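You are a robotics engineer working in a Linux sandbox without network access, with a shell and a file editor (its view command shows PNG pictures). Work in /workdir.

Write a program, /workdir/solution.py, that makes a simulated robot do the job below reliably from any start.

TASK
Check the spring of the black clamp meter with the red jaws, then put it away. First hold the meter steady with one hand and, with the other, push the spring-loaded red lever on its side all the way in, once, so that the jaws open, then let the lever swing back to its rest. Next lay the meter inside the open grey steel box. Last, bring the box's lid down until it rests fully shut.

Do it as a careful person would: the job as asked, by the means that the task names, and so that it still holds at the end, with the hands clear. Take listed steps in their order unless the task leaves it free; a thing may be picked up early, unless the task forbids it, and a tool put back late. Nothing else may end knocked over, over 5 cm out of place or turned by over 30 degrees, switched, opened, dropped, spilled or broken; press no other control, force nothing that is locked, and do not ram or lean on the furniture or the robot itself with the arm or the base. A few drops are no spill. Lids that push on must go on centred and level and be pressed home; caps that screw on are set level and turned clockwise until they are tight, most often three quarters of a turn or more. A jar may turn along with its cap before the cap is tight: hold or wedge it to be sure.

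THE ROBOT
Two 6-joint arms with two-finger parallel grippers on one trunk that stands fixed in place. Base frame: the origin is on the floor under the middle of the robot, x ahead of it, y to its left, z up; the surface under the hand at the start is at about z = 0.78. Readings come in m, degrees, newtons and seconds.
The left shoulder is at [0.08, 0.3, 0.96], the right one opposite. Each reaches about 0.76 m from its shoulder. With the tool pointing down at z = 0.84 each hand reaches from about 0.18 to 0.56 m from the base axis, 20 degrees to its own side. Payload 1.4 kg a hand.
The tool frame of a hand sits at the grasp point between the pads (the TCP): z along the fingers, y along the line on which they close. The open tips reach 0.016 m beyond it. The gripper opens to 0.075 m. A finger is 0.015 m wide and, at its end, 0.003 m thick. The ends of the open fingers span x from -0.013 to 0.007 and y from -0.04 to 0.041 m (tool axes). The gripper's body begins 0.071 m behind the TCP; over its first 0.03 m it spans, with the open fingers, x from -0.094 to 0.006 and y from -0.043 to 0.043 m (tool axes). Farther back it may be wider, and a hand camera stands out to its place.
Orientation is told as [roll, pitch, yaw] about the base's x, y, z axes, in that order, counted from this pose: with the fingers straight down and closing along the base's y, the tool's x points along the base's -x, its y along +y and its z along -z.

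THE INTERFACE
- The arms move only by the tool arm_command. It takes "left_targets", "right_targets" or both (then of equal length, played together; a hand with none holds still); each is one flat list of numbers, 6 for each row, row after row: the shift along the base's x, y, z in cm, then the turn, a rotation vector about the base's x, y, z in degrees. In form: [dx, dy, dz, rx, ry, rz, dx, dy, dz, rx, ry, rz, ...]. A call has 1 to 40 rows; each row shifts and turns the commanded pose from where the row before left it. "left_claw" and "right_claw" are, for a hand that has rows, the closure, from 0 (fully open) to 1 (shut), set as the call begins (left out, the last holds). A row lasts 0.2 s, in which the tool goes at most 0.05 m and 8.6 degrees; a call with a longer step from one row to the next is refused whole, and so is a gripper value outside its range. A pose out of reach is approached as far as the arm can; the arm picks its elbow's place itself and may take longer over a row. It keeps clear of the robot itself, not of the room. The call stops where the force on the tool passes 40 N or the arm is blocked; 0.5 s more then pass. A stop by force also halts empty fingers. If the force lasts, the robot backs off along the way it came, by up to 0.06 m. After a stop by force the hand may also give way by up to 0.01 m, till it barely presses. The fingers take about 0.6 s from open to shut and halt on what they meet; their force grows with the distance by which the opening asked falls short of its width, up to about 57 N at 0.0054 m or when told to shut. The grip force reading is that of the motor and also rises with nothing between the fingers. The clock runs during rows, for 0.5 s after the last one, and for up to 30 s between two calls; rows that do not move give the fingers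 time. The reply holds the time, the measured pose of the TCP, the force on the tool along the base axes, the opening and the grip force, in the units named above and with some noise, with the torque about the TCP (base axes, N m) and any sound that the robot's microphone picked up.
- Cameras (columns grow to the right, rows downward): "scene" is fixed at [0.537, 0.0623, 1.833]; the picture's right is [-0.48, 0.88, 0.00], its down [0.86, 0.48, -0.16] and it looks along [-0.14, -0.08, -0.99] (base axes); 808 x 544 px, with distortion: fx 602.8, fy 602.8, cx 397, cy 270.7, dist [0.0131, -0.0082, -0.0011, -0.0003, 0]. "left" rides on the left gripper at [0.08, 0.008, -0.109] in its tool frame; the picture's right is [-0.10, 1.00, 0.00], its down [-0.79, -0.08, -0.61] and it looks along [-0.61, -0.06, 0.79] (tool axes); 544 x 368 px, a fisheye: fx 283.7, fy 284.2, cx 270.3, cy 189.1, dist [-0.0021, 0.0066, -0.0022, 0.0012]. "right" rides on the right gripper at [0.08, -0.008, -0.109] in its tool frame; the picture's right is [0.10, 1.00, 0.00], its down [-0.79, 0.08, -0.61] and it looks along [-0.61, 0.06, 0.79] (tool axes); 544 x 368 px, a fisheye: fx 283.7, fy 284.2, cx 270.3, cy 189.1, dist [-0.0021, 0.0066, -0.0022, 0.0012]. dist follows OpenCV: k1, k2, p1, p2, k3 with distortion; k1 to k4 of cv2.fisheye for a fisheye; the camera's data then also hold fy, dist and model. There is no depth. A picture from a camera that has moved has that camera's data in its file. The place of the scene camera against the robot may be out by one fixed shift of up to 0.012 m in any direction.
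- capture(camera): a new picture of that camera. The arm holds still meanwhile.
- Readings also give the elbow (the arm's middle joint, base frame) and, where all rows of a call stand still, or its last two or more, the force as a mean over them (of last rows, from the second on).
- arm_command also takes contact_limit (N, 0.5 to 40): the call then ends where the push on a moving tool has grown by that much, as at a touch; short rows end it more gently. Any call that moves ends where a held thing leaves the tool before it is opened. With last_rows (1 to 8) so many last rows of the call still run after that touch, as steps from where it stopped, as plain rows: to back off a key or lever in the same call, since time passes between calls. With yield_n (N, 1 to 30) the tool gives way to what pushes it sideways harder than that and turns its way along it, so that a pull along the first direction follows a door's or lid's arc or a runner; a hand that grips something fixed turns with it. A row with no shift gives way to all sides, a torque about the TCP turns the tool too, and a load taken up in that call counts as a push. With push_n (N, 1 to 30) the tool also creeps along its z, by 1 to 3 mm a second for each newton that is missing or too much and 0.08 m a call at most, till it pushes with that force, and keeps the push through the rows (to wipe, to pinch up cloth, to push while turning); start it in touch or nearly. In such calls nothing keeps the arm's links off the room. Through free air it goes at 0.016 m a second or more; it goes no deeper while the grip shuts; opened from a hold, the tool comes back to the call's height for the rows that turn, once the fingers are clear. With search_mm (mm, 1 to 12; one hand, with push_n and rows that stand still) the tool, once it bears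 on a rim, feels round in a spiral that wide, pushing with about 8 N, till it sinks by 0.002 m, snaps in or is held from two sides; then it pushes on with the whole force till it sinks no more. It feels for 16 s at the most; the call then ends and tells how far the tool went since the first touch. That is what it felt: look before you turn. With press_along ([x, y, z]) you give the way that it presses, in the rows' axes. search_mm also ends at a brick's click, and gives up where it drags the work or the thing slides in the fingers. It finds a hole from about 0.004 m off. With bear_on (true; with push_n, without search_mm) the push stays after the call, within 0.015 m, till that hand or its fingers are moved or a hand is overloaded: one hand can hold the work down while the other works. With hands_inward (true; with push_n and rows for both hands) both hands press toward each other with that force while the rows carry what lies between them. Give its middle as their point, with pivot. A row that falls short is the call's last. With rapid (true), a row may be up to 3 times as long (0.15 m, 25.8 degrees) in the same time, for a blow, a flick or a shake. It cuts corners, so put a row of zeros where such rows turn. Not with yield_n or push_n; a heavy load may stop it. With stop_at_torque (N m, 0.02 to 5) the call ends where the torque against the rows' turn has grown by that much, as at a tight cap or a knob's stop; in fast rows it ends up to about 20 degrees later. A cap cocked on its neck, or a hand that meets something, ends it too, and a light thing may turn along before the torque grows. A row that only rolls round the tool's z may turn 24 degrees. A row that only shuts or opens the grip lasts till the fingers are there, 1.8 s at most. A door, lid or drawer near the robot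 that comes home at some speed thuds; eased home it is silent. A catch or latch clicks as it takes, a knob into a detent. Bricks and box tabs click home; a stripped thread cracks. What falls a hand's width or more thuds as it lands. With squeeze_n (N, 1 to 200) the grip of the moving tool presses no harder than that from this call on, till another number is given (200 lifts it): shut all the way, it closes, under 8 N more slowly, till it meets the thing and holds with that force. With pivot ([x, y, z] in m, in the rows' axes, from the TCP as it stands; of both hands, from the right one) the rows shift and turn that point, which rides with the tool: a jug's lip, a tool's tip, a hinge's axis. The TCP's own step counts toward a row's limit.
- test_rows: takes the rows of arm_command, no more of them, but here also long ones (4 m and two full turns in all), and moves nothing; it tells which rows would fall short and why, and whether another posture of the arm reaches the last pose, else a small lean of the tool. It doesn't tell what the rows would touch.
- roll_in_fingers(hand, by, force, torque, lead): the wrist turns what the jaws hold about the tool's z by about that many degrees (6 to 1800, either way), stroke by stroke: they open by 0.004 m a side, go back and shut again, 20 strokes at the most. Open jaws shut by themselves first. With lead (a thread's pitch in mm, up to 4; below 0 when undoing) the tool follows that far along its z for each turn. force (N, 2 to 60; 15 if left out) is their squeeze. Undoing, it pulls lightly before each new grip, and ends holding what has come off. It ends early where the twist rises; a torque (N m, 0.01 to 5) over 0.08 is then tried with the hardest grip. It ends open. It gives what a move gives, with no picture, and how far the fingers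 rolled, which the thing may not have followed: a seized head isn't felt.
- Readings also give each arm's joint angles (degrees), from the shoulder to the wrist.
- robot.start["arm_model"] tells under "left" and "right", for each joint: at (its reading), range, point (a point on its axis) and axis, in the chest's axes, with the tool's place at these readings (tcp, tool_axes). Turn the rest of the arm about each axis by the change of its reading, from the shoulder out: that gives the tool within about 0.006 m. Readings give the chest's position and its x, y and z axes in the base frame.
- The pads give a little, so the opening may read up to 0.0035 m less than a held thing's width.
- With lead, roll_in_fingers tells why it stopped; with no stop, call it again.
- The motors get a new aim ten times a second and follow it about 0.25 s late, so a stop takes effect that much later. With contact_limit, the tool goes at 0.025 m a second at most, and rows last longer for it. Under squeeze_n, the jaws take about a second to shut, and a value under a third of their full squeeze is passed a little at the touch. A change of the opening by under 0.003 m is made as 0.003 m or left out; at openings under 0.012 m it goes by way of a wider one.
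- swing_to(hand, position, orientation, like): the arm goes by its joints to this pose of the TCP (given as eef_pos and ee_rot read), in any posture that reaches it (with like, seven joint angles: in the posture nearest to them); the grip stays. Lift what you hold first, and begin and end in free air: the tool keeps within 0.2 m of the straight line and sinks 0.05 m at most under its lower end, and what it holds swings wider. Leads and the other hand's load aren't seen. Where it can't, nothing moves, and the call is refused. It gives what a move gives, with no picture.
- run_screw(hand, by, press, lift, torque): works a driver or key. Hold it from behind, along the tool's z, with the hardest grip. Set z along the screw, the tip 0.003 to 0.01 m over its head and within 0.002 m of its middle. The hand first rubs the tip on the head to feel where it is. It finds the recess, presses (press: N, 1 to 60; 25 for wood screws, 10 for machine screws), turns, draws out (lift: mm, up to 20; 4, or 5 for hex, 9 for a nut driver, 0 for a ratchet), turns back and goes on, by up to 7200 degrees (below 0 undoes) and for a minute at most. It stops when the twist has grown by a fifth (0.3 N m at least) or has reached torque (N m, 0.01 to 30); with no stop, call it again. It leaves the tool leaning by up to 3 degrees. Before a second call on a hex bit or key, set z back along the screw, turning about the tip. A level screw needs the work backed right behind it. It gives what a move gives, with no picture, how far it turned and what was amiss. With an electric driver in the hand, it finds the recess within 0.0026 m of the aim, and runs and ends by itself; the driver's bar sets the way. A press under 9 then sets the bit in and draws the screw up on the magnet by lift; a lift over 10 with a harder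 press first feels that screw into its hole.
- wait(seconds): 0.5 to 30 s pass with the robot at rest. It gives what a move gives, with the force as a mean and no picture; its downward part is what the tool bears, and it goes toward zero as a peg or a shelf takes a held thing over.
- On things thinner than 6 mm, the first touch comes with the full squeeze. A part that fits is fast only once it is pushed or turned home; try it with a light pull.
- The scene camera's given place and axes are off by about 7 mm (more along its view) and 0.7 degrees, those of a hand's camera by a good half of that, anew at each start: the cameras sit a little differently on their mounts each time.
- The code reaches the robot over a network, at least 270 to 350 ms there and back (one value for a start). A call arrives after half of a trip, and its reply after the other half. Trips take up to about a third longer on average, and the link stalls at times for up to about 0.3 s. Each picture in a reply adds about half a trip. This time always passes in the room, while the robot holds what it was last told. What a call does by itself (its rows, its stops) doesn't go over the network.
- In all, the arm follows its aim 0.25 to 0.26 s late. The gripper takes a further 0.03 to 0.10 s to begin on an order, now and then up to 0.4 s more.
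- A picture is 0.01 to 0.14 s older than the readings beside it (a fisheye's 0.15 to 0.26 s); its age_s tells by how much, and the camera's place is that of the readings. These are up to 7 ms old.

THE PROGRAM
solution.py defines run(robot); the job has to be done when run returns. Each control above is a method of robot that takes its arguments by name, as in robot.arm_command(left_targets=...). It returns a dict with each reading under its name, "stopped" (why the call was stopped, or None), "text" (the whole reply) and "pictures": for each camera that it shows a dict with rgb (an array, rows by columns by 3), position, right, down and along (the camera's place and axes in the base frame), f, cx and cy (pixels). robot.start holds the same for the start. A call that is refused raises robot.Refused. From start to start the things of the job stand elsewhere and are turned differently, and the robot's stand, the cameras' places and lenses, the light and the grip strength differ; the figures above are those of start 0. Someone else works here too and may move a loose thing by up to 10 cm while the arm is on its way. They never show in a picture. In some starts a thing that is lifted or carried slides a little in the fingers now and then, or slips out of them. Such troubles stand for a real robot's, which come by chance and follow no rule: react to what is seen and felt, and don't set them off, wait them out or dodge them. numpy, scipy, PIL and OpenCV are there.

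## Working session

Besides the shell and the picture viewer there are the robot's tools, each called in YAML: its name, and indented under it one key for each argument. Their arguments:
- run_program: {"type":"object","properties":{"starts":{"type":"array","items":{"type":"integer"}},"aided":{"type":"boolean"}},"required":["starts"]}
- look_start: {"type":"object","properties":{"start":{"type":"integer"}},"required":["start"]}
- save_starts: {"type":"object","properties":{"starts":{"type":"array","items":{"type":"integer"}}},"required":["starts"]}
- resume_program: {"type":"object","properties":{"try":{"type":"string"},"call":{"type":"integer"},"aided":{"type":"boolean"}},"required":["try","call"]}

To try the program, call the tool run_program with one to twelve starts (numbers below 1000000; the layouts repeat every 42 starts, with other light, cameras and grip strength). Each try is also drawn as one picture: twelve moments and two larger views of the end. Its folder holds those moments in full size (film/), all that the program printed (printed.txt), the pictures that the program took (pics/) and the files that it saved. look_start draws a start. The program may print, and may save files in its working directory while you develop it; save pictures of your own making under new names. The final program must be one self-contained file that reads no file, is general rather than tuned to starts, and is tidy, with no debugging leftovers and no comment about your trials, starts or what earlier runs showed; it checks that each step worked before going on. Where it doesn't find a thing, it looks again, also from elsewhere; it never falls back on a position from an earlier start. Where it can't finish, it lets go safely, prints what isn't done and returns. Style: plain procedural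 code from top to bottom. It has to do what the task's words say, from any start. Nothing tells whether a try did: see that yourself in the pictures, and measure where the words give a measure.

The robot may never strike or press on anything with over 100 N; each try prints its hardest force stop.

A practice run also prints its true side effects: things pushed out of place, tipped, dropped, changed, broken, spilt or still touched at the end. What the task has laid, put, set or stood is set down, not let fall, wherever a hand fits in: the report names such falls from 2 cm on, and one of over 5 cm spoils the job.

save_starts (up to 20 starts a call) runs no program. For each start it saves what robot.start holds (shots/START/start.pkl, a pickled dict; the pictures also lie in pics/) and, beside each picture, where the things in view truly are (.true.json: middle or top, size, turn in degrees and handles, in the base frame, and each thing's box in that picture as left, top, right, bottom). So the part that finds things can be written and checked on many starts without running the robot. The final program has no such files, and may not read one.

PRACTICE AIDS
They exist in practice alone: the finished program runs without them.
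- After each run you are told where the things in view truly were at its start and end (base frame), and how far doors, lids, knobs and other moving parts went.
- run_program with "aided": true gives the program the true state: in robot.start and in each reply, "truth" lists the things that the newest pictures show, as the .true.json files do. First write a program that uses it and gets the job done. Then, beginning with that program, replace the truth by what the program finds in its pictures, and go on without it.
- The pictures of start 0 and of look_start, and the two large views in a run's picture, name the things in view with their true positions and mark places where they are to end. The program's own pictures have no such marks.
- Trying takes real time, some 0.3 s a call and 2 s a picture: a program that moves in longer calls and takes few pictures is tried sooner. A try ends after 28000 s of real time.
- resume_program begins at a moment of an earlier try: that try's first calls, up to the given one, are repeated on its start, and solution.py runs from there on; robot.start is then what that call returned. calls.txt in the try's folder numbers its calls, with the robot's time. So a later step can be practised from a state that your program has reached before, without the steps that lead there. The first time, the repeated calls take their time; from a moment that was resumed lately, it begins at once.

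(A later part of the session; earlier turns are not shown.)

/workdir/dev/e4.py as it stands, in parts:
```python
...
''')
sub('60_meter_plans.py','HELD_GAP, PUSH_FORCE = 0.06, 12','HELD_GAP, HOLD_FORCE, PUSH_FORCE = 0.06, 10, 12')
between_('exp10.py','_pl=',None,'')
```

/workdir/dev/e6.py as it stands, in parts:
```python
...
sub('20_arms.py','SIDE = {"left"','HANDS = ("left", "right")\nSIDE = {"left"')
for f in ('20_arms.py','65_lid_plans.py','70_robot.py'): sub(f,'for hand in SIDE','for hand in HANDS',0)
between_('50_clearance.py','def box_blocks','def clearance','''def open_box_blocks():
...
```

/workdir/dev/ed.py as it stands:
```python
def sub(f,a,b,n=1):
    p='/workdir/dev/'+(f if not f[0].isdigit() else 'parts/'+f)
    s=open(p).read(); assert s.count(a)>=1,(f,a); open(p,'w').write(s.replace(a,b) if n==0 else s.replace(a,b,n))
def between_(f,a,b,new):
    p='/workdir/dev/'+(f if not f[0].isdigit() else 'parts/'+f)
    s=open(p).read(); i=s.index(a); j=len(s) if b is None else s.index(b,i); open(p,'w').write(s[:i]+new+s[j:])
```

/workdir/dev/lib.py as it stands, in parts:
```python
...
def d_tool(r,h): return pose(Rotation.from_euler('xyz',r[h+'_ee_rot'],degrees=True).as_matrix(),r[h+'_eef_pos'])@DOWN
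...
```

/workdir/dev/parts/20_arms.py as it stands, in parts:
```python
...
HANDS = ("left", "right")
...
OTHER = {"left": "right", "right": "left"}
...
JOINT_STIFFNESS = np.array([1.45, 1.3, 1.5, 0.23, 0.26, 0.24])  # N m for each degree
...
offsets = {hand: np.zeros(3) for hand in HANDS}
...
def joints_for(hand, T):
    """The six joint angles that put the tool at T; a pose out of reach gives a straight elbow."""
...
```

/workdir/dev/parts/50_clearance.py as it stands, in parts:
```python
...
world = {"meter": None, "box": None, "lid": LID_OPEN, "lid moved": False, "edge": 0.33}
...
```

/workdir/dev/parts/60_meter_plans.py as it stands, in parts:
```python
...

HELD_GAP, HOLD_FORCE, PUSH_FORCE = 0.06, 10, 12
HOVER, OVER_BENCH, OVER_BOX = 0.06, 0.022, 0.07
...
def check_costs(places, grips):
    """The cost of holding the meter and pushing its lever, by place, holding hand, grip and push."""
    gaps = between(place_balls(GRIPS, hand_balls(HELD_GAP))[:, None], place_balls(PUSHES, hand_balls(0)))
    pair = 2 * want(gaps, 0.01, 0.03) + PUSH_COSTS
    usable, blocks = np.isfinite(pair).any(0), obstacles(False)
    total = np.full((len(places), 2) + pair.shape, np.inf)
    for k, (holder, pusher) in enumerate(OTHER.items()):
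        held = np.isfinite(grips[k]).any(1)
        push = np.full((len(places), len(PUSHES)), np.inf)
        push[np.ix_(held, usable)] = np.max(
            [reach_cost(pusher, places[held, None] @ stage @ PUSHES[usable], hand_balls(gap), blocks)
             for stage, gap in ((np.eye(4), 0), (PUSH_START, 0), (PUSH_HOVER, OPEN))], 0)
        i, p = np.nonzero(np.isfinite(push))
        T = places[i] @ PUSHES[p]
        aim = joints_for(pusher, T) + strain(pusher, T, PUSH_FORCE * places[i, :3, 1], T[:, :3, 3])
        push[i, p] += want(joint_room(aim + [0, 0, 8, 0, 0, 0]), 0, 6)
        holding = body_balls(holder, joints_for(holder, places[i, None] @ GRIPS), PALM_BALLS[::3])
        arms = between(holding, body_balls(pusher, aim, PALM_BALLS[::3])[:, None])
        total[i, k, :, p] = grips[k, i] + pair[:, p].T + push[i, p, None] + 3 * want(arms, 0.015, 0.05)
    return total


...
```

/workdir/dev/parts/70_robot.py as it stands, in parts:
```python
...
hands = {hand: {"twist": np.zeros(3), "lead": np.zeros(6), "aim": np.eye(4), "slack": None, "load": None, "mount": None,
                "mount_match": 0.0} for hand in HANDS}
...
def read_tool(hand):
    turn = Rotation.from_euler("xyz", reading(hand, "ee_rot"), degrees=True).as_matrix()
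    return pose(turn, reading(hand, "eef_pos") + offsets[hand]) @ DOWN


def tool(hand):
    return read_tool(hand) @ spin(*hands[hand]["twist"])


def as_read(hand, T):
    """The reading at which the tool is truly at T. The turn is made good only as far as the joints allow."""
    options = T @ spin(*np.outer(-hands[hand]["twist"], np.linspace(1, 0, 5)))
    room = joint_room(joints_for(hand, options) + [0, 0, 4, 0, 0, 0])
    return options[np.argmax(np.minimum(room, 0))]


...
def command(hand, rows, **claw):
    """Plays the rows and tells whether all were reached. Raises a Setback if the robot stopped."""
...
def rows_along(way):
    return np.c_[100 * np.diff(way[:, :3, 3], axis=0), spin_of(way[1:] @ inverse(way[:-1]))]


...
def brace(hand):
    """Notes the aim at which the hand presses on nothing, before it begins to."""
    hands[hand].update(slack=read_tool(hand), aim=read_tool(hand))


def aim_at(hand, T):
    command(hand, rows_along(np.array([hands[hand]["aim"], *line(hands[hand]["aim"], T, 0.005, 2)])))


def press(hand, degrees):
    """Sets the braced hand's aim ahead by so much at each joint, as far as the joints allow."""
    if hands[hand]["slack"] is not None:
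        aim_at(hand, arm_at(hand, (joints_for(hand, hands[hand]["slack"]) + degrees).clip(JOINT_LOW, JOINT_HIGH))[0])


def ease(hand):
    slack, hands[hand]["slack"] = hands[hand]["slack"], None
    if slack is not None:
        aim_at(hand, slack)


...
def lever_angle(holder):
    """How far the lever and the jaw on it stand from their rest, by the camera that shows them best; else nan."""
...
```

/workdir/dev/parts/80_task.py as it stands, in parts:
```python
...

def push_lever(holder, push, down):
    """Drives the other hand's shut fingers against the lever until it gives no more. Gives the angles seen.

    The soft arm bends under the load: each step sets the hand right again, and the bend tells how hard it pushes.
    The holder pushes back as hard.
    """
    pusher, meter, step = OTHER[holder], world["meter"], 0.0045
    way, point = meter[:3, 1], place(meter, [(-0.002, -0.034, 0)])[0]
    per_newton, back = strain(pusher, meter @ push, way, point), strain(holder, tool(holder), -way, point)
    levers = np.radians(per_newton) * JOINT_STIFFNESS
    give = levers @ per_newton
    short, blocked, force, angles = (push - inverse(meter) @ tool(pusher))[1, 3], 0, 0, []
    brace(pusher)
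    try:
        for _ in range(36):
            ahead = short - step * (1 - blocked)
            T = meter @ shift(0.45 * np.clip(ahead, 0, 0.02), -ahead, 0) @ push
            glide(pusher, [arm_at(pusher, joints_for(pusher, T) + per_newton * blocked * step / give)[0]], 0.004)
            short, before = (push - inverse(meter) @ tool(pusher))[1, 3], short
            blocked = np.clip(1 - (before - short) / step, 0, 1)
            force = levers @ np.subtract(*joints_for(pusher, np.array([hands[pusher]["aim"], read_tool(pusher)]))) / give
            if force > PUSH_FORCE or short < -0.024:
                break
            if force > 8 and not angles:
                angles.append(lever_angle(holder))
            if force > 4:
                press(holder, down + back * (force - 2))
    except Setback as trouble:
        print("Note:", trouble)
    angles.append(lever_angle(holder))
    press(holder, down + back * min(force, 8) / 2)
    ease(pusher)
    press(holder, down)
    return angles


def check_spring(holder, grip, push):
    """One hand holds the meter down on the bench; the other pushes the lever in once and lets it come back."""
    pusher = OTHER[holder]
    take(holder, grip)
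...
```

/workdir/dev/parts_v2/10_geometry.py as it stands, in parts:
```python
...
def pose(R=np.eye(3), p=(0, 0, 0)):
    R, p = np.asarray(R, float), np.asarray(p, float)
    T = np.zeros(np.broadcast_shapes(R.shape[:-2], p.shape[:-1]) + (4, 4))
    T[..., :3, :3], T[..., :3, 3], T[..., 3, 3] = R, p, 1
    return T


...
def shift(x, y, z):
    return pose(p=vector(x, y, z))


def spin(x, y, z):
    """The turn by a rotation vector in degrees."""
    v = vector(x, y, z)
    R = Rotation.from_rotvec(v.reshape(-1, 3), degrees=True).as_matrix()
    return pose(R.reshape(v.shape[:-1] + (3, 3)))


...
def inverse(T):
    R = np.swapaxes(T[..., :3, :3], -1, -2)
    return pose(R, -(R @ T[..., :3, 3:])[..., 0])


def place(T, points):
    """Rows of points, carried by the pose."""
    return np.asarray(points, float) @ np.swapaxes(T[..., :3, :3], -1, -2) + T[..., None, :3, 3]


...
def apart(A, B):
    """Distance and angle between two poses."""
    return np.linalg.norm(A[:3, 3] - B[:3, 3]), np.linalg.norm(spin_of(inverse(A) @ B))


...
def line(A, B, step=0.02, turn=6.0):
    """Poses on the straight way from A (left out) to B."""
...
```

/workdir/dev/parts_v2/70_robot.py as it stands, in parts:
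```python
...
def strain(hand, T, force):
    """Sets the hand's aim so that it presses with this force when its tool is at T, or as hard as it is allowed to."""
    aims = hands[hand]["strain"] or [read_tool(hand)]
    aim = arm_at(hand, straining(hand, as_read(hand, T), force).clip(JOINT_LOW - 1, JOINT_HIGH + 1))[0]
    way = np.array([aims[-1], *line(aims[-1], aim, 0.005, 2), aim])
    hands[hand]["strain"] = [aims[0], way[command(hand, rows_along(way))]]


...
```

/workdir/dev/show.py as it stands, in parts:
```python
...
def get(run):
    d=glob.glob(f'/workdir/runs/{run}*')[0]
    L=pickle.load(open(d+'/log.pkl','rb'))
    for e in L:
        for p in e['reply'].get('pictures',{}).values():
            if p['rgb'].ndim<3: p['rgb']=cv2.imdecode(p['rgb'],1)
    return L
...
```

```bash
cd /workdir/runs; for s in 0 17 28; do echo "=== $s"; grep -n -E "== |!!|angle|blocked" 022_start$s/trace.txt | cut -c1-220; done; awk '/== check/{f=1} f{print} /== carry/{if(f&&c++>0)exit}' 022_start0/trace.txt | head -90 | cut -c1-200
```

```text
=== 0
14:== carry right g6 roll0 to (412 -250 795 y150) from (494 -245 795 y83)
56:== check right g9 p39 from (415 -254 795 y150)
127:  angle 19.0 true 19.7 pusher at [  0.1 -37.    6.3]
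131:86 t149 l 3 stopped in row 3 (left hand): the arm was blocked; the commanded pose is now the measured one [ 433.2 -235.7  811.1] F [0.5 0.1 1.5] gap 0.0 stops so far: 1 stopped in row 3 (left hand): the arm was block
138:  angle 0.3 true 0.2 pusher at [  0.7 -40.5   4. ]
146:  angle 0.2 true -0.0 pusher at [ 12.  -65.2   3.6]
161:== carry right g6 roll0 to (412 -75 795 y165) from (414 -259 795 y152)
199:== carry left g0 roll0 to (567 153 802 y108) BOX from (411 -77 795 y165)
252:== lid ('right', 7, 12)
267:  lidangle 0.5 true -0.0
=== 17
14:== carry right g0 roll0 to (488 -225 795 y165) from (539 -221 795 y-170)
17:  !! spot the meter is not where it was expected
19:  !! next_move the meter is not where it was expected
27:== carry right g0 roll0 to (488 -225 795 y165) from (544 -305 795 y174)
68:== check right g5 p27 from (486 -223 795 y165)
136:  angle 18.7 true 19.7 pusher at [  1.1 -39.1   5.5]
138:85 t149 l 4 stopped in row 4 (left hand): the arm was blocked; the commanded pose is now the measured one [ 500.5 -194.2  799.9] F [ 1.4 -0.2 -0.1] gap 0.0 stops so far: 1 stopped in row 4 (left hand): the arm was bl
145:  angle -0.4 true 0.0 pusher at [  1.2 -44.2   0.8]
154:  angle -0.2 true -0.0 pusher at [ 12.4 -70.5   4. ]
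168:== carry right g3 roll0 to (508 -225 795 y90) from (488 -228 795 y166)
207:== carry right g17 roll0 to (528 -100 795 y-60) from (510 -225 795 y91)
247:== carry left g15 roll0 to (567 153 799 y29) BOX from (521 -90 795 y-61)
296:== lid ('right', 7, 12)
310:  lidangle -0.7 true -0.0
=== 28
14:== carry right g19 roll0 to (484 -150 795 y105) from (531 -114 795 y-11)
54:== carry right g6 roll0 to (444 -275 795 y165) from (487 -152 795 y105)
94:== check right g7 p27 from (444 -277 795 y165)
151:93 t169 l 4 stopped in row 4 (left hand): the arm was blocked; the commanded pose is now the measured one [ 450.  -242.4  810.4] F [-0.6  0.8  0.5] gap 0.0 heard: thud stops so far: 1 stopped in row 4 (left hand): th
158:  angle -0.5 true -0.0 pusher at [  0.1 -44.5   1. ]
166:  angle 0.3 true -0.0 pusher at [ 12.1 -65.    5.9]
172:  !! next_move the lever did not go in
181:== check right g6 p31 from (444 -283 795 y166)
245:  angle 20.1 true 19.4 pusher at [  2.2 -39.9   6.4]
249:157 t269 l 4 stopped in row 4 (left hand): the arm was blocked; the commanded pose is now the measured one [ 444.6 -246.2  810.6] F [-0.5  3.3 -0.5] gap 0.0 stops so far: 2 stopped in row 4 (left hand): the arm was b
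256:  angle -0.7 true -0.0 pusher at [  3.3 -43.8   0.3]
264:  angle -0.0 true -0.0 pusher at [ 11.9 -67.    7.1]
278:== carry right g3 roll0 to (484 -150 795 y-60) from (443 -286 795 y167)
318:== carry left g15 roll0 to (631 134 802 y-71) BOX from (488 -154 795 y-60)
368:== lid ('left', 10, 12)
375:  !! spot the left hand does not see the box
377:  !! next_move the left hand does not see the box
386:== lid ('left', 12, 12)
400:  lidangle 1.0 true -0.0
== check right g9 p39 from (415 -254 795 y150)
32 t68 r 15  [ 457.7 -284.4  862.8] F [ 0.2 -0.5  0.1] gap 74.8 
33 cap right lever -0.0 lid 105.0 M (417 -260 795 y150) 0 B (568 152 780 y89) 0
  adopt right offset [-4.8  3.5  1. ] twist [ 0.5 -1.3 -2.2] mount 0.88
  fit 33 meter 0.99/188 a-0.0 mv43 n1
34 t71 r 5  [ 456.2 -279.6  834.7] F [-0.8 -1.1  0.9] gap 74.8 
35 cap right lever -0.0 lid 105.0 M (417 -260 795 y150) 0 B (568 152 780 y89) 0
  adopt right offset [-4.7  3.6  0.8] twist [ 0.6 -1.1 -2.1] mount 0.88
  fit 35 meter 1.00/181 a-0.0 mv40 n1
36 t74 r 8  [ 458.  -278.5  802. ] F [ 5.2 -1.3  0.7] gap 74.8 
37 cap right lever -0.0 lid 105.0 M (417 -260 795 y150) 0 B (568 152 780 y89) 0
  adopt right offset [-4.6  4.3 -0.4] twist [ 0.6 -1.1 -2. ] mount 0.88
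  fit 37 meter 0.98/164 a-0.0 mv31 n1
38 t77 r 1  [ 457.6 -278.8  801.6] F [ 5.3 -1.5  1.6] gap 59.8 
39 cap right lever -0.0 lid 105.0 M (418 -259 795 y150) 0 B (568 152 780 y89) 0
  fit 39 meter 0.98/141 a-0.0 mv31 n1
  load [-43.2  -0.3   6.6] tilt 0.2
40 t80 r 6  [ 458.9 -279.5  799.2] F [ 0.5 -1.  11. ] gap 59.8 
41 t89 l 40  [ 458.2 -169.3  851.9] F [-7.5  5.9  1. ] gap 75.1 
42 cap left lever -0.0 lid 105.0 M (417 -259 795 y150) 0 B (568 152 780 y89) 0
  adopt left offset [-4.2 13.6 -6.3] twist [-3.2 -2.5 -0.1] mount 0.99
  fit 42 meter 0.86/79 a0.0 mv27 n1
43 t91 l 1  [ 460.2 -171.   853.9] F [-2.2  2.4  0.8] gap 0.0 
44 t93 l 6  [ 443.7 -197.9  820. ] F [ 0.9 -0.5  1.3] gap 0.0 
45 t94 l 2  [ 444.3 -200.9  821.4] F [-5.   5.2  1.6] gap 0.0 
46 cap left lever -0.0 lid 105.0 M (417 -259 795 y150) 0 B (568 152 780 y89) 0
  adopt left offset [  1.1  16.1 -10.1] twist [-3.2 -1.7 -0.6] mount 0.99
  fit 46 meter 0.95/137 a0.0 mv61 n1
47 t97 l 3  [ 441.7 -207.2  816.6] F [0.2 0.  1.3] gap 0.0 
48 t98 l 2  [ 439.3 -203.5  808.9] F [-0.2  0.5  2.9] gap 0.0 
49 cap left lever -0.0 lid 105.0 M (417 -259 795 y150) 0 B (568 152 780 y89) 0
  adopt left offset [  0.7  16.4 -11.2] twist [-3.1 -1.1 -0.9] mount 0.99
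  fit 49 meter 0.95/148 a0.0 mv65 n1
50 t100 l 1  [ 440.4 -204.8  813.9] F [0.3 0.9 0.1] gap 0.0 
51 cap left lever -0.0 lid 105.0 M (417 -259 795 y150) 0 B (568 152 780 y89) 0
  adopt left offset [  1.4  16.9 -12.1] twist [-3.  -1.1 -0.9] mount 0.99
  fit 51 meter 0.96/149 a0.0 mv66 n1
52 t102 l 3  [ 437.7 -208.4  813.7] F [-0.1  2.5  1.2] gap 0.0 
53 t103 l 3  [ 435.  -211.7  811.9] F [-3.   5.7  1. ] gap 0.0 
54 t105 l 3  [ 436.3 -216.5  813.8] F [-7.3  9.4  1.3] gap 0.0 
55 t106 l 3  [ 434.9 -220.6  815.9] F [-2.5  4.1  1.2] gap 0.0 
56 t108 l 4  [ 433.3 -222.6  810.2] F [-4.7  6.1  1.4] gap 0.0 
57 t110 l 4  [ 433.2 -223.8  809.9] F [-6.7 10.3  1.9] gap 0.0 
58 t112 l 4  [ 433.8 -224.2  811. ] F [2.2 1.2 0.7] gap 0.0 
59 t113 l 4  [ 433.6 -224.5  811.4] F [ 5.  -2.9 -0.5] gap 0.0 
60 t115 l 4  [ 433.2 -224.8  811.5] F [ 0.3  4.9 -1.2] gap 0.0 
61 t117 l 4  [ 432.5 -225.2  811.1] F [-7.1 13.1 -1.1] gap 0.0 
62 t118 r 2  [ 458.4 -278.7  799.3] F [-6.9 -3.1 10.2] gap 59.8 
63 t120 l 4  [ 433.1 -228.6  811.3] F [-4.3 10.7 -0.1] gap 0.0 
64 t121 r 1  [ 458.6 -278.9  799.3] F [-4.9 -2.4  9.3] gap 59.8 
65 t122 l 3  [ 432.5 -229.4  811.3] F [-3.3 11.2 -0.7] gap 0.0 
66 t124 r 1  [ 458.6 -278.9  799.3] F [-4.3 -2.8 10.2] gap 59.8 
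67 t125 l 4  [ 433.1 -231.7  811.8] F [-2.7 11.  -1.6] gap 0.0 
68 t126 r 1  [ 458.7 -278.8  799.3] F [-0.7 -3.3 11. ] gap 59.8 
69 t128 l 3  [ 433.  -233.3  811.9] F [-2.4  9.7 -0.6] gap 0.0 
70 t129 r 1  [ 458.8 -278.7  799.4] F [ 2.9 -4.1 10.6] gap 59.8 
71 t130 l 3  [ 432.9 -234.8  812. ] F [-2.  10.7  0. ] gap 0.0 
72 t132 r 1  [ 458.8 -278.6  799.6] F [ 8.4 -4.3 10. ] gap 59.8 
73 t133 l 3  [ 432.6 -235.6  812.6] F [-1.3  9.3 -1.3] gap 0.0 
74 t134 r 1  [ 458.6 -278.4  799.5] F [-2.6 -4.2  9.3] gap 59.8 
75 t136 l 3  [ 432.2 -237.7  812.9] F [ 5.   2.9 -2.4] gap 0.0 
76 t137 r 1  [ 458.7 -278.3  799.5] F [ 0.2 -5.  11.3] gap 59.8 
77 t138 l 3  [ 431.9 -238.2  812.7] F [-2.  11.1 -0.8] gap 0.0 
78 t140 r 1  [ 458.6 -278.2  799.5] F [-5.  -4.1 10.4] gap 59.8 
79 t141 l 3  [ 432.  -239.   813.4] F [ 4.5  6.5 -2.5] gap 0.0 
80 cap left lever 19.6 lid 105.0 M (417 -261 795 y151) 0 B (568 152 780 y89) 0
81 cap right lever 19.6 lid 105.0 M (417 -261 795 y151) 0 B (568 152 780 y89) 0
82 cap scene lever 19.7 lid 105.0 M (417 -261 795 y151) 0 B (568 152 780 y89) 0
  fit 80 meter 0.93/175 a19.0 mv47 n3
  fit 81 meter 0.94/119 a20.3 mv13 n3
  fit 82 meter 1.00/29 a0.0 mv0 n3
  angle 19.0 true 19.7 pusher at [  0.1 -37.    6.3]
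83 t145 r 1  [ 458.8 -278.3  799.5] F [-1.3 -5.9 10.8] gap 59.8 
84 t146 l 3  [ 431.6 -239.6  813.5] F [ 2.   8.7 -2.7] gap 0.0 
85 t147 r 1  [ 458.9 -278.2  799.7] F [ 0.4 -5.7 10.2] gap 59.8 
86 t149 l 3 stopped in row 3 (left hand): the arm was blocked; the commanded pose is now the measured one [ 433.2 -235.7  811.1] F [0.5 0.1 1.5] gap 0.0 stops so far: 1 stopped in row 3 (left hand): t
87 cap left lever 0.2 lid 105.0 M (414 -271 796 y152) 1 B (568 152 780 y89) 0
88 cap right lever 0.2 lid 105.0 M (414 -271 796 y152) 1 B (568 152 780 y89) 0
89 cap scene lever 0.2 lid 105.0 M (414 -271 796 y152) 1 B (568 152 780 y89) 0
  fit 87 meter 0.91/159 a0.3 mv52 n3
  fit 88 meter 0.92/136 a0.3 mv26 n3
  fit 89 meter 0.90/30 a0.0 mv0 n3
  angle 0.3 true 0.2 pusher at [  0.7 -40.5   4. ]
90 t154 l 5  [ 435.7 -208.6  810.7] F [ 5.1 -5.1 -1.6] gap 0.0 stops so far: 1
91 cap left lever -0.0 lid 105.0 M (416 -267 795 y152) 1 B (568 152 780 y89) 0
92 cap right lever -0.0 lid 105.0 M (416 -267 795 y152) 1 B (568 152 780 y89) 0
93 cap scene lever -0.0 lid 105.0 M (416 -267 795 y152) 0 B (568 152 780 y89) 0
  fit 91 meter 0.95/150 a0.2 mv62 n3
  fit 92 meter 0.96/141 a-0.0 mv31 n3
  fit 93 meter 0.86/83 a0.3 mv42 n3
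```

```bash
cd /workdir/dev; cat t26.py; ls ../runs | tr '\n' ' '; cat lib.py base.py | head -60
```

```text
from show import *
np.set_printoptions(precision=1,suppress=True)
for run in sys.argv[1:]:
    L=get(run)
    for i,e in enumerate(L):
        if e['name']=='arm_command' and (e['reply']['stopped'] or 'out of reach' in e['reply']['text']):
            h='left' if 'left_targets' in e['kw'] else 'right'
            print(run,e['n'],h,[l for l in e['reply']['text'].split('\n') if 'stop' in l or 'reach' in l][0][:260])
            for f in [x for x in L[max(0,i-7):i+1] if x['name']=='arm_command' and h+'_targets' in x['kw']][-3:]:
                H=pickle.loads(f['hands'])[h];offsets.update(f['shift']);rows=np.reshape(f['kw'][h+'_targets'],(-1,6))
                q=np.delete(f['reading'][h+'_joint angles'],2)
                print('  ',f['n'],'q',q,'aim-q',joints_for(h,H['aim'])-q if H['slack'] is not None else None,'rows',len(rows),rows.sum(0),'F',f['reply'][h+'_force'],f['reply'][h+'_torque'])
003_start0 004_start10 005_start2 006_start10 007_start11 007_start3 008_start28 009_start10 010_start10 011_start10 012_start10 013_start10 014_start10 015_start10 016_start0 016_start10 016_start3 017_start0 017_start10 017_start3 018_start0 018_start10 018_start3 018_start9 019_start0 019_start10 019_start16 019_start17 019_start28 019_start31 020_start28 021_start28 022_start0 022_start10 022_start17 022_start28 import glob,os,pickle,json,warnings,time
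warnings.simplefilter('ignore')
for f in sorted(glob.glob('/workdir/dev/parts/*.py')): exec(compile(open(f).read(),f,'exec'))
np.set_printoptions(precision=4,suppress=True,linewidth=170)
STARTS=sorted(int(d) for d in os.listdir('/workdir/shots') if os.path.exists(f'/workdir/shots/{d}/start.pkl'))
def load(s):
    st=pickle.load(open(f'/workdir/shots/{s}/start.pkl','rb'))
    T=json.load(open(f'/workdir/shots/{s}/pics/000_scene.true.json'))['things']
    return (st,)+true_poses(T)
def true_poses(T):
    m=[t for t in T if t['name']=='clamp meter'];b=[t for t in T if t['name']=='cash box' and 'centre' in t]
    return (shift(*m[0]['centre'])@spin(0,0,m[0]['yaw']) if m else None),(shift(*b[0]['centre'][:2],TABLE)@spin(0,0,b[0]['yaw']) if b else None)
def d_tool(r,h): return pose(Rotation.from_euler('xyz',r[h+'_ee_rot'],degrees=True).as_matrix(),r[h+'_eef_pos'])@DOWN
def d_cam(p): return pose(Rotation.from_matrix(np.array([p['right'],p['down'],p['along']]).T).as_matrix(),p['position'])
def d_view(r,pic,cam,cov=True):
    B=[]
    for h in SIDE:
        q=np.delete(r[h+'_joint angles'],2);g=r[h+'_finger_gap']
        if h==cam:
            if cov: B.append(place_balls(d_tool(r,h),np.vstack([finger_balls(g),PALM_BALLS]))+[0,0,0,0.004])
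        else: B.append(body_balls(h,q,hand_balls(g))+[0,0,0,0.012])
    return make_view(pic,d_cam(pic),np.vstack(B))
def draw(view,items,sc=1,mask=True):
    im=view['rgb'][:,:,::-1].copy()
    if mask: im[view['reach']<FAR]=im[view['reach']<FAR]*0.7+np.array([60,0,0])
    im=cv2.resize(im,None,fx=sc,fy=sc,interpolation=cv2.INTER_CUBIC)
    for model,T,a,col in items:
        p,mv,c,n,_=outline(view,model,T,a)
        for u,v in project(view,place(inverse(view['camera'])@T,posed(model,p,mv,a))):
            cv2.circle(im,(int((u+.5)*sc*8-4),int((v+.5)*sc*8-4)),8,col,-1,cv2.LINE_AA,3)
    return im
def sheet(ims,cols,path='/workdir/view/c1.png'):
    ims=list(ims)
    while len(ims)%cols: ims.append(np.zeros_like(ims[0]))
    cv2.imwrite(path,np.vstack([np.hstack(ims[i:i+cols]) for i in range(0,len(ims),cols)]))
def err(A,B): return np.round(np.r_[(A[:3,3]-B[:3,3])*1000,spin_of(A@inverse(B))],1)
def d_mount(r,pic,h):
    v=make_view(pic,d_cam(pic),np.zeros((0,4)));tool=d_tool(r,h);m=fingers_model(r[h+'_finger_gap'])
    g=locate(v,m,tool,0,(.003,.003,.006,.2,.2,.2,.1),v['camera'],8)
    return inverse(g['pose'])@v['camera'],g['match']
def d_hview(r,pic,h,mount):
    B=[]
    for k in SIDE:
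        q=np.delete(r[k+'_joint angles'],2);g=r[k+'_finger_gap']
        if k==h: B.append(place_balls(d_tool(r,k),np.vstack([finger_balls(g),PALM_BALLS]))+[0,0,0,0.002])
        else: B.append(body_balls(k,q,hand_balls(g))+[0,0,0,0.012])
    return make_view(pic,d_tool(r,h)@mount,np.vstack(B))
import numpy as np
import cv2
from scipy.spatial.transform import Rotation

DOWN = np.diag([-1.0, 1.0, -1.0])


def rot(v):
    return cv2.Rodrigues(np.asarray(v, float))[0]


def rotvec(R):
    return Rotation.from_matrix(R).as_rotvec()
```

```bash
cd /workdir/dev; cat show.py | head -30; cat > t29.py <<'EOF'
from show import *
np.set_printoptions(precision=1,suppress=True)
for run in sys.argv[1:]:
    L=get(run)
    for h in HANDS: offsets[h]=np.zeros(3)
    aim={h:d_tool(L[0]['reading'],h) for h in HANDS}
    hist=[]
    for i,e in enumerate(L):
        if e['name']!='arm_command': continue
        r=e['reply']
        h='left' if 'left_targets' in e['kw'] else 'right'
        rows=np.reshape(e['kw'][h+'_targets'],(-1,6))
        m=re.search(r'stopped in row (\d+)',r['stopped'] or '')
        sh=re.search(r"out of reach.*?row (\d+)", r["text"])
        if m: rows=rows[:int(m[1])]
        if sh and not m: print('   short',e['n']);rows=rows[:int(sh[1])-1]
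        for row in rows:
            aim[h]=pose((spin(*row[3:])@aim[h])[:3,:3],aim[h][:3,3]+row[:3]/100)
        ref=e['reading'] if m else r
        line_='%d %s '%(e['n'],h[0])
        for k in HANDS:
            d,a=apart(aim[k],d_tool(ref,k));q=np.delete(ref[k+'_joint angles'],2)
            line_+=' | %s %.0fmm %.1fdeg dq%s'%(k[0],1000*d,a,joints_for(k,aim[k])-q)
        hist.append(line_)
        if r['stopped']:
            print(run,r['stopped'][:70]);print('\n'.join(hist[-4:]))
            aim={k:d_tool(r,k) for k in HANDS}
EOF
python t29.py 022_start0 022_start17 022_start28 019_start17 019_start28
```

```text
"""show.py run [n n n...] : captures of a run with best fits"""
from lib import *
import sys
def get(run):
    d=glob.glob(f'/workdir/runs/{run}*')[0]
    L=pickle.load(open(d+'/log.pkl','rb'))
    for e in L:
        for p in e['reply'].get('pictures',{}).values():
            if p['rgb'].ndim<3: p['rgb']=cv2.imdecode(p['rgb'],1)
    return L
def restore(e):
    world.clear();world.update(pickle.loads(e['world']));hands.update(pickle.loads(e['hands']));link['reading']=e['reading'];offsets.update(e['shift'])
    class R:
        def capture(s,camera): return e['reply']
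    link['robot']=R()
    return look(e['kw']['camera'])
if __name__=='__main__':
    L=get(sys.argv[1]);ns=[int(a) for a in sys.argv[2:]];ims=[]
    for e in L:
        if e['name']!='capture' or (ns and e['n'] not in ns): continue
        v=restore(e);items=[];txt=''
        for name in ('meter','box'):
            F=[f for f in e.get('fits',[]) if f[0]==name]
            if F:
                _,v['camera'],f=max(F,key=lambda f:f[2]['score']);items.append((BOX_CLOSE if name=='box' and e['kw']['camera']!='scene' else MODELS[name][0],f['pose'],f['angle'],(0,255,0) if name=='meter' else (0,255,255)));txt+=' %s %.2f/%d'%(name,f['match'],f['points'])
        im=draw(v,items,1,os.environ.get('MASK','0')=='1')
        if im.shape[0]!=368: im=cv2.resize(im,(544,368),interpolation=cv2.INTER_AREA)
        cv2.putText(im,'%d %s'%(e['n'],e['kw']['camera'])+txt,(5,360),0,0.55,(255,255,0),1,cv2.LINE_AA);ims.append(im)
    sheet(ims,min(len(ims),4 if len(ims)>9 else 3))
022_start0 stopped in row 3 (left hand): the arm was blocked; the commanded pose 
83 r  | l 63mm 10.0deg dq[ 3.  -0.8 -1.4 -4.2 -5.6  0.6] | r 37mm 3.8deg dq[ 1.5  2.6  1.1 -6.9 -2.3  3.1]
84 l  | l 69mm 10.7deg dq[ 3.3 -1.1 -1.5 -4.  -6.1  0.6] | r 37mm 3.9deg dq[ 1.5  2.6  1.1 -6.9 -2.3  3.1]
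85 r  | l 69mm 10.6deg dq[ 3.3 -1.1 -1.5 -4.  -6.1  0.6] | r 39mm 4.4deg dq[ 1.6  2.5  1.1 -7.3 -2.7  3.4]
86 l  | l 75mm 11.2deg dq[ 3.6 -0.9 -2.6 -3.2 -6.6  0.9] | r 39mm 4.4deg dq[ 1.6  2.5  1.1 -7.3 -2.7  3.4]
022_start17 stopped in row 4 (left hand): the arm was blocked; the commanded pose 
79 r  | l 73mm 10.9deg dq[ 2.5 -1.8 -2.4 -5.8 -3.3  1.9] | r 49mm 5.1deg dq[ 1.5  3.6  2.6 -2.1 -2.8  3.1]
80 l  | l 76mm 11.9deg dq[ 2.7 -1.7 -2.2 -6.4 -4.5  1.9] | r 49mm 5.1deg dq[ 1.5  3.6  2.6 -2.2 -2.8  3.1]
84 r  | l 76mm 11.9deg dq[ 2.7 -1.6 -2.2 -6.4 -4.5  1.9] | r 50mm 5.2deg dq[ 1.7  3.5  2.4 -2.5 -3.2  3.5]
85 l  | l 83mm 13.3deg dq[ 2.8 -2.4 -1.1 -7.7 -5.5  1.5] | r 50mm 5.2deg dq[ 1.7  3.5  2.4 -2.5 -3.2  3.5]
022_start28 stopped in row 4 (left hand): the arm was blocked; the commanded pose 
90 r  | l 48mm 8.2deg dq[ 1.9 -0.6 -0.7 -5.6 -3.3  1.3] | r 35mm 2.6deg dq[ 0.9  3.2  1.9 -3.4 -1.8  1.9]
91 l  | l 50mm 8.1deg dq[ 2.1 -0.4 -1.3 -5.  -3.   1.3] | r 35mm 2.6deg dq[ 0.9  3.2  2.  -3.4 -1.8  1.9]
92 r  | l 49mm 8.1deg dq[ 2.1 -0.4 -1.2 -5.1 -3.   1.3] | r 36mm 2.6deg dq[ 1.   3.1  2.  -3.6 -1.9  2. ]
93 l  | l 62mm 9.9deg dq[ 2.4 -1.4 -0.8 -6.  -3.8  1.3] | r 36mm 2.6deg dq[ 1.   3.1  2.  -3.6 -1.9  2. ]
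022_start28 stopped in row 4 (left hand): the arm was blocked; the commanded pose 
154 r  | l 43mm 6.9deg dq[ 2.3 -0.3 -0.5 -3.5 -3.7  0.8] | r 21mm 2.1deg dq[ 1.1  1.8  0.4 -2.5 -2.   1.2]
155 l  | l 49mm 7.9deg dq[ 2.5 -0.6 -0.3 -3.9 -4.4  0.6] | r 21mm 2.1deg dq[ 1.1  1.8  0.4 -2.5 -2.1  1.2]
156 r  | l 49mm 7.9deg dq[ 2.5 -0.6 -0.3 -3.9 -4.4  0.6] | r 23mm 2.6deg dq[ 1.2  1.7  0.4 -2.7 -2.5  1.5]
157 l  | l 56mm 8.9deg dq[ 2.8 -1.1  0.1 -4.3 -5.   0.5] | r 23mm 2.6deg dq[ 1.2  1.7  0.4 -2.7 -2.5  1.5]
019_start17 stopped in row 2 (left hand): the arm was blocked; the commanded pose 
133 r  | l 136mm 21.0deg dq[ 2.1  7.8  5.5  7.4 -2.9  0.1] | r 59mm 11.9deg dq[ 0.4 -1.4 -2.  -9.1 -1.4  2.2]
135 l  | l 139mm 21.7deg dq[ 2.4  8.   5.3  7.8 -3.6  0.1] | r 59mm 11.8deg dq[ 0.4 -1.4 -1.9 -9.1 -1.5  2.2]
136 r  | l 139mm 21.7deg dq[ 2.4  8.   5.3  7.8 -3.6 -0. ] | r 65mm 13.2deg dq[  0.2  -1.5  -2.1 -10.4  -2.1   2.6]
138 l  | l 142mm 22.5deg dq[ 2.8  8.1  5.3  8.3 -4.2 -0. ] | r 65mm 13.2deg dq[  0.2  -1.5  -2.1 -10.4  -2.1   2.6]
019_start17 stopped in row 3 (left hand): the force on the tool changed by as much
140 r  | l 0mm 0.1deg dq[ 0.   0.   0.  -0.2  0.1  0. ] | r 11mm 2.4deg dq[-0.7 -0.1 -0.1  2.3  1.5 -1.3]
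141 r  | l 1mm 0.2deg dq[ 0.   0.   0.  -0.2  0.1  0. ] | r 12mm 3.2deg dq[-0.6 -0.6  0.5 -1.8  2.4 -0.4]
142 r  | l 1mm 0.2deg dq[ 0.   0.   0.  -0.2  0.2  0. ] | r 9mm 2.6deg dq[-0.6 -0.5  0.6 -1.3  2.1 -0.3]
143 l  | l 12mm 0.6deg dq[ 0.   0.9  0.9 -1.2  0.2  0. ] | r 9mm 2.6deg dq[-0.6 -0.5  0.6 -1.3  2.1 -0.3]
019_start28 stopped in row 4 (left hand): the arm was blocked; the commanded pose 
115 r  | l 58mm 10.1deg dq[ 2.2 -0.7 -1.4 -6.6 -4.   1.3] | r 58mm 4.2deg dq[ 1.2  5.8  2.4 -5.  -2.3  2.4]
116 l  | l 62mm 10.3deg dq[ 2.4 -0.7 -1.5 -6.3 -4.2  1.5] | r 58mm 4.2deg dq[ 1.2  5.8  2.5 -5.  -2.3  2.4]
118 r  | l 61mm 10.3deg dq[ 2.4 -0.7 -1.5 -6.3 -4.3  1.5] | r 58mm 4.3deg dq[ 1.4  5.7  2.6 -5.2 -2.7  2.7]
119 l  | l 71mm 11.5deg dq[ 2.7 -1.1 -1.6 -6.8 -4.7  1.6] | r 58mm 4.3deg dq[ 1.4  5.7  2.6 -5.2 -2.7  2.7]
```

```bash
cd /workdir/dev; grep -l push_n *.py parts*/*; grep -n push_n exp*.py | cut -c1-220; cat exp11.py; sed -n '/def push_lever/,/^def /p' parts_v2/80_task.py
```

```text
exp7.py
exp7.py:8:    command('right',np.zeros((10,6)),push_n=15,bear_on=True,press_along=[0,0,-1]);print(link['reading']['text'][-300:])
def run(robot):
    def go(h,rows,tag):
        r=robot.arm_command(**{h+'_targets':[float(v) for v in np.ravel(rows)]})
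        print(tag,(r['stopped'] or '')[:50],np.round(1000*np.array(r[h+'_eef_pos'])),r[h+'_force'],r[h+'_torque'],r[h+'_joint angles'])
        return r['stopped']
    if go('right',np.tile([0,0,0.4,0,0,0],(6,1)),'holder up'): return
    for k in range(8):
        if go('left',np.array([[-0.3,-0.5,0.8,-1,-0.4,-0.5]])/2,'step%d'%k): break
    h='right'
    for k in range(30):
        if go('right',np.tile([0,0,-0.5,0,0,0],(3,1)),'down%d'%(15*k+15)): break
def push_lever(holder, push):
    """Presses the other hand's shut fingers ever harder on the lever until it is all the way in, then draws back."""
    pusher = OTHER[holder]
    rest, angles = np.nan_to_num(lever_angle(holder)), []
    for force in (0, 8, 12, 16, 20, 24):
        strain(pusher, world["meter"] @ push, force * world["meter"][:3, 1])
        if force > 10:
            angles.append(lever_angle(holder) - rest)
    done["checked"] = bool(np.isnan(angles[-1]) or np.nanmax(angles) > 0.75 * LEVER_TRAVEL)
    ease(pusher)
    move(pusher, world["meter"] @ PUSH_START @ push, within=0.006)
    done["sprang back"] = not lever_angle(holder) - rest > 6


def check_spring(holder, grip, push):
```

```bash
cd /workdir/runs; sed -n 118,160p 022_start28/trace.txt | cut -c1-170; grep -E "^(== |.*angle|[0-9]+ t[0-9]+ [lr] )" 022_start10/trace.txt | sed -n '/== check/,/== carry/p' | cut -c1-150 | tail -45
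```

```text
66 cap left lever -0.0 lid 105.0 M (443 -273 795 y165) 0 B (615 133 780 y109) 0
  adopt left offset [  4.1   9.  -11.3] twist [-4.5 -0.9  1. ] mount 0.99
  fit 66 meter 0.86/114 a-0.0 mv31 n1
67 t134 l 3  [ 448.5 -214.   811.2] F [0.3 0.4 2.6] gap 0.0 
68 cap left lever -0.0 lid 105.0 M (443 -273 795 y165) 0 B (615 133 780 y109) 0
  adopt left offset [  5.3   8.5 -12.4] twist [-4.  -0.4  0.7] mount 0.99
  fit 68 meter 0.88/115 a-0.0 mv37 n1
69 t136 l 1  [ 446.  -212.4  809.1] F [-0.7  1.2 -2.2] gap 0.0 
70 t137 l 2  [ 446.8 -214.7  815.1] F [ 0.7  1.2 -1.3] gap 0.0 
71 cap left lever -0.0 lid 105.0 M (443 -273 795 y165) 0 B (615 133 780 y109) 0
  adopt left offset [  5.6   8.1 -14.4] twist [-3.9 -0.2  0.5] mount 0.99
  fit 71 meter 0.93/115 a-0.0 mv41 n1
72 t139 l 3  [ 443.6 -219.2  815.8] F [-2.2  2.9  0.7] gap 0.0 
73 t140 l 3  [ 447.8 -226.7  824.1] F [-4.6  6.8  0.7] gap 0.0 
74 t142 l 5  [ 444.2 -230.3  813.8] F [-5.   6.3  1.5] gap 0.0 
75 t144 l 4  [ 446.  -232.2  814.1] F [-6.7  8.5  1.6] gap 0.0 
76 t145 l 4  [ 446.1 -233.8  812.8] F [ 4.2 -3.5 -0.8] gap 0.0 
77 t147 l 4  [ 445.5 -233.3  815. ] F [-1.6  2.6 -1. ] gap 0.0 
78 t148 l 4  [ 445.8 -234.7  815.2] F [ 7.  -5.3 -1.2] gap 0.0 
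79 t150 l 3  [ 445.1 -234.3  814.1] F [-4.8  9.1  0.8] gap 0.0 
80 t152 l 4  [ 445.7 -235.7  815.1] F [0.3 3.9 0.1] gap 0.0 
81 t153 l 4  [ 445.9 -236.7  814.6] F [-7.1 12.4 -0.2] gap 0.0 
82 t154 r 3  [ 498.5 -283.6  797.3] F [ 1.3 -3.4 12.4] gap 59.7 
83 t156 l 4  [ 446.7 -239.2  814.9] F [-4.3 10.8  0.4] gap 0.0 
84 t157 r 1  [ 498.5 -283.5  797.3] F [ 1.5 -3.3 10.6] gap 59.7 
85 t159 l 3  [ 446.8 -240.7  814.9] F [-4.8 11.5 -0.3] gap 0.0 
86 t160 r 1  [ 498.5 -283.5  797.3] F [ 0.8 -3.8 12.3] gap 59.7 
87 t161 l 3  [ 447.5 -242.4  815.5] F [-2.5  8.4  0.5] gap 0.0 
88 t162 r 1  [ 498.5 -283.2  797.2] F [-6.7 -3.1 11.1] gap 59.7 
89 t163 l 3  [ 448.1 -245.9  816.1] F [ 6.1 -2.9 -0.7] gap 0.0 
90 t164 r 1  [ 498.7 -283.4  797.3] F [-4.1 -4.  11.5] gap 59.7 
91 t166 l 3  [ 448.  -246.7  815.3] F [-5.3 13.4 -0.8] gap 0.0 
92 t167 r 1  [ 498.7 -283.3  797.3] F [-6.7 -3.8  9.6] gap 59.7 
93 t169 l 4 stopped in row 4 (left hand): the arm was blocked; the commanded pose is now the measured one [ 450.  -242.4  810.4] F [-0.6  0.8  0.5] gap 0.0 heard: thud st
94 cap left lever -0.0 lid 105.0 M (443 -281 796 y166) 1 B (615 133 780 y109) 0
95 cap right lever -0.0 lid 105.0 M (443 -281 796 y166) 1 B (615 133 780 y109) 0
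96 cap scene lever -0.0 lid 105.0 M (443 -281 796 y166) 1 B (615 133 780 y109) 0
  fit 94 meter 0.88/103 a-0.5 mv40 n3
  fit 95 meter 0.94/116 a-0.2 mv17 n3
  fit 96 meter 0.75/47 a7.2 mv32 n3
  angle -0.5 true -0.0 pusher at [  0.1 -44.5   1. ]
97 t173 l 5  [ 443.7 -219.5  815.3] F [ 7.4 -9.6 -2.5] gap 0.0 stops so far: 1
98 cap left lever -0.0 lid 105.0 M (443 -280 795 y166) 1 B (615 133 780 y109) 0
55 t114 l 3  [409.7 -77.4 811.6] F [-3.1  3.8 -2.6] gap 0.0 
56 t116 l 3  [409.2 -78.2 811.6] F [ 4.6 -0.4 -2. ] gap 0.0 
57 t117 r 4  [ 375.1 -117.8  795.8] F [-0.4 -0.8 11. ] gap 59.8 
58 t119 l 3  [406.9 -79.7 811.4] F [ 2.5  2.7 -1.2] gap 0.0 
59 t120 r 1  [ 375.2 -118.   795.8] F [-1.8 -1.2 10.7] gap 59.8 
60 t121 l 3  [405.4 -82.1 811.9] F [ 6.6 -0.4 -2.1] gap 0.0 
61 t122 r 1  [ 375.3 -117.9  795.8] F [-0.7 -1.6 12.5] gap 59.8 
62 t124 l 3  [403.8 -84.  812.1] F [ 9.1 -1.5 -3.5] gap 0.0 
63 t124 r 1  [ 375.4 -118.1  795.8] F [-4.8 -0.7 10.8] gap 59.8 
64 t126 l 3  [402.9 -84.8 812.3] F [10.1 -2.2 -1.9] gap 0.0 
65 t127 r 1  [ 375.4 -118.   795.8] F [-5.8 -2.  11.5] gap 59.8 
66 t128 l 3  [400.8 -85.1 812.1] F [ 5.4  0.  -1.3] gap 0.0 
67 t129 r 1  [ 375.6 -118.   795.9] F [-3.2 -1.8 12. ] gap 59.8 
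68 t131 l 3  [399.2 -86.6 812.3] F [ 9.6 -2.4 -3.1] gap 0.0 
69 t132 r 1  [ 375.6 -118.   795.8] F [-4.2 -1.3 11.5] gap 59.8 
70 t133 l 3  [397.5 -87.5 812.1] F [10.1 -3.  -1.7] gap 0.0 
71 t134 r 1  [ 375.6 -118.   796.3] F [-3.  -1.  10.7] gap 59.8 
72 t136 l 3  [395.3 -88.5 812.3] F [ 8.1 -1.2 -2.4] gap 0.0 
  angle 21.7 true 22.6 pusher at [ -2.9 -32.4   6.4]
76 t139 r 1  [ 375.6 -117.9  796.2] F [-3.  -0.8 10.7] gap 59.8 
77 t140 l 4  [394.2 -89.  812.3] F [ 8.4 -1.4 -2.3] gap 0.0 heard: thud
78 t142 r 2  [ 375.6 -117.8  796.3] F [-3.8 -1.7 10.6] gap 59.8 
79 t143 l 4  [393.8 -88.9 812.3] F [ 8.8 -1.5 -1.8] gap 0.0 
80 t144 r 2  [ 375.6 -117.8  796.3] F [-8.7 -1.8 10.1] gap 59.8 
81 t146 l 4  [393.3 -88.9 812.5] F [10.1 -2.9 -2.6] gap 0.0 
82 t147 r 2  [ 375.6 -117.7  796.4] F [-8.4 -1.8  8.9] gap 59.8 
83 t149 l 4  [392.1 -88.2 812.6] F [13.5 -3.7 -2.9] gap 0.0 
84 t150 r 1  [ 375.1 -117.2  796.3] F [-8.3 -1.5  9.3] gap 59.8 
85 t152 l 3  [390.4 -87.9 812.4] F [11.3 -1.6 -2.1] gap 0.0 
86 t152 r 1  [ 374.3 -116.2  796.5] F [-5.   0.1  8.6] gap 59.8 
87 t154 l 3  [390.  -88.1 812.2] F [13.5 -2.2 -1.2] gap 0.0 
  angle 22.9 true 24.0 pusher at [ -1.2 -27.4   6.3]
91 t158 r 8  [ 372.2 -116.1  795.9] F [-0.2 -0.8 12.1] gap 59.8 
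92 t164 l 22  [426.  -68.9 817. ] F [-4.4  3.7  0.5] gap 0.0 
93 t166 r 6  [ 373.8 -114.7  795.5] F [-2.6  0.3 11. ] gap 59.8 
  angle 0.3 true -0.0 pusher at [  7.8 -67.4  11.2]
97 t170 l 7  [456.7 -59.5 856.9] F [-8.1  3.2 -0.7] gap 0.0 
98 t173 l 9  [441.4 -43.2 951.2] F [ 6.5 -4.2 -0.2] gap 0.0 
99 t180 l 27  [236.4 552.3 948.3] F [-0.9 -2.5 -0.6] gap 0.0 
100 t181 l 1  [236.4 552.4 948.3] F [-0.9 -2.  -0.3] gap 75.1 
101 t183 r 7  [ 374.8 -113.7  797.4] F [-0.5  0.7  1.4] gap 59.8 
102 t184 r 1  [ 374.9 -113.8  797.3] F [-1.8  0.3  1.1] gap 74.8 
103 t187 r 8  [ 374.6 -114.9  856.9] F [ 3.7  1.9 -2. ] gap 74.8 
104 t192 r 20  [ 239.  -554.6  946.2] F [ 0.9 -0.5 -1.7] gap 74.8 
== carry left g0 roll0 to (379 252 799 y98) BOX from (348 -70 795 y106)
```

```bash
cd /workdir/dev; cat ed.py; python - <<'EOF'
from ed import *
sub('70_robot.py','''def aim_at(hand, T):
    command(hand, rows_along(np.array([hands[hand]["aim"], *line(hands[hand]["aim"], T, 0.005, 2)])))
''','''def aim_at(hand, T):
    """Moves a pressing hand's aim one row at a time, since a longer call in which the tool stays put counts as a jam."""
    for row in rows_along(np.array([hands[hand]["aim"], *line(hands[hand]["aim"], T, 0.014, 4)])):
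        command(hand, row[None])
''')
between_('80_task.py','def push_lever(','def check_spring(','''def push_lever(holder, push, down):
    """Drives the other hand's shut fingers against the lever until it gives no more. Gives the angles seen.

    The soft arm bends under the load: each step sets the hand right again, and the bend tells how hard it pushes.
    The holder pushes back as hard.
    """
    pusher, meter, step = OTHER[holder], world["meter"], 0.005
    way, point = meter[:3, 1], place(meter, [(-0.002, -0.034, 0)])[0]
    per_newton, back = strain(pusher, meter @ push, way, point), strain(holder, tool(holder), -way, point)
    levers = np.radians(per_newton) * JOINT_STIFFNESS
    give = levers @ per_newton
    short, stuck, bend, force, angles = (push - inverse(meter) @ tool(pusher))[1, 3], 0, np.zeros(6), 0, []
    brace(pusher)
    try:
        for _ in range(50):
            ahead = short - step * (1 - stuck)
            T = as_read(pusher, meter @ shift(0.45 * np.clip(ahead, 0, 0.02), -ahead, 0) @ push)
            bend += joints_for(pusher, T) - joints_for(pusher, read_tool(pusher)) + per_newton * stuck * step / give
            press(pusher, bend)
            short, before = (push - inverse(meter) @ tool(pusher))[1, 3], short
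            stuck = np.clip(1 - (before - short) / step, 0, 1)
            force = levers @ (joints_for(pusher, hands[pusher]["aim"]) - joints_for(pusher, read_tool(pusher))) / give
            if force > 4:
                press(holder, down + back * (force - 2))
            if force > PUSH_FORCES[len(angles)] or short < -0.024:
                angles.append(lever_angle(holder))
                if len(angles) == len(PUSH_FORCES) or short < -0.024 or any(a > NEARLY_IN for a in angles[:-1]):
                    break
        else:
            angles.append(lever_angle(holder))
    except Setback as trouble:
        print("Note:", trouble)
    press(holder, down + back * min(force, 8) / 2)
    ease(pusher)
    press(holder, down)
    return angles


''')
sub('60_meter_plans.py','HELD_GAP, HOLD_FORCE, PUSH_FORCE = 0.06, 10, 12','HELD_GAP, HOLD_FORCE = 0.06, 10\n# The lever is looked at as the push passes each of these forces. Once it is nearly in, the next takes it to its stop.\nPUSH_FORCES, NEARLY_IN = (8, 11, 14, 17), 20')
sub('60_meter_plans.py','PUSH_FORCE * places','PUSH_FORCES[1] * places')
EOF
python build.py debug.py
```

```text
def sub(f,a,b,n=1):
    p='/workdir/dev/'+(f if not f[0].isdigit() else 'parts/'+f)
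    s=open(p).read(); assert s.count(a)>=1,(f,a); open(p,'w').write(s.replace(a,b) if n==0 else s.replace(a,b,n))
def between_(f,a,b,new):
    p='/workdir/dev/'+(f if not f[0].isdigit() else 'parts/'+f)
    s=open(p).read(); i=s.index(a); j=len(s) if b is None else s.index(b,i); open(p,'w').write(s[:i]+new+s[j:])
```

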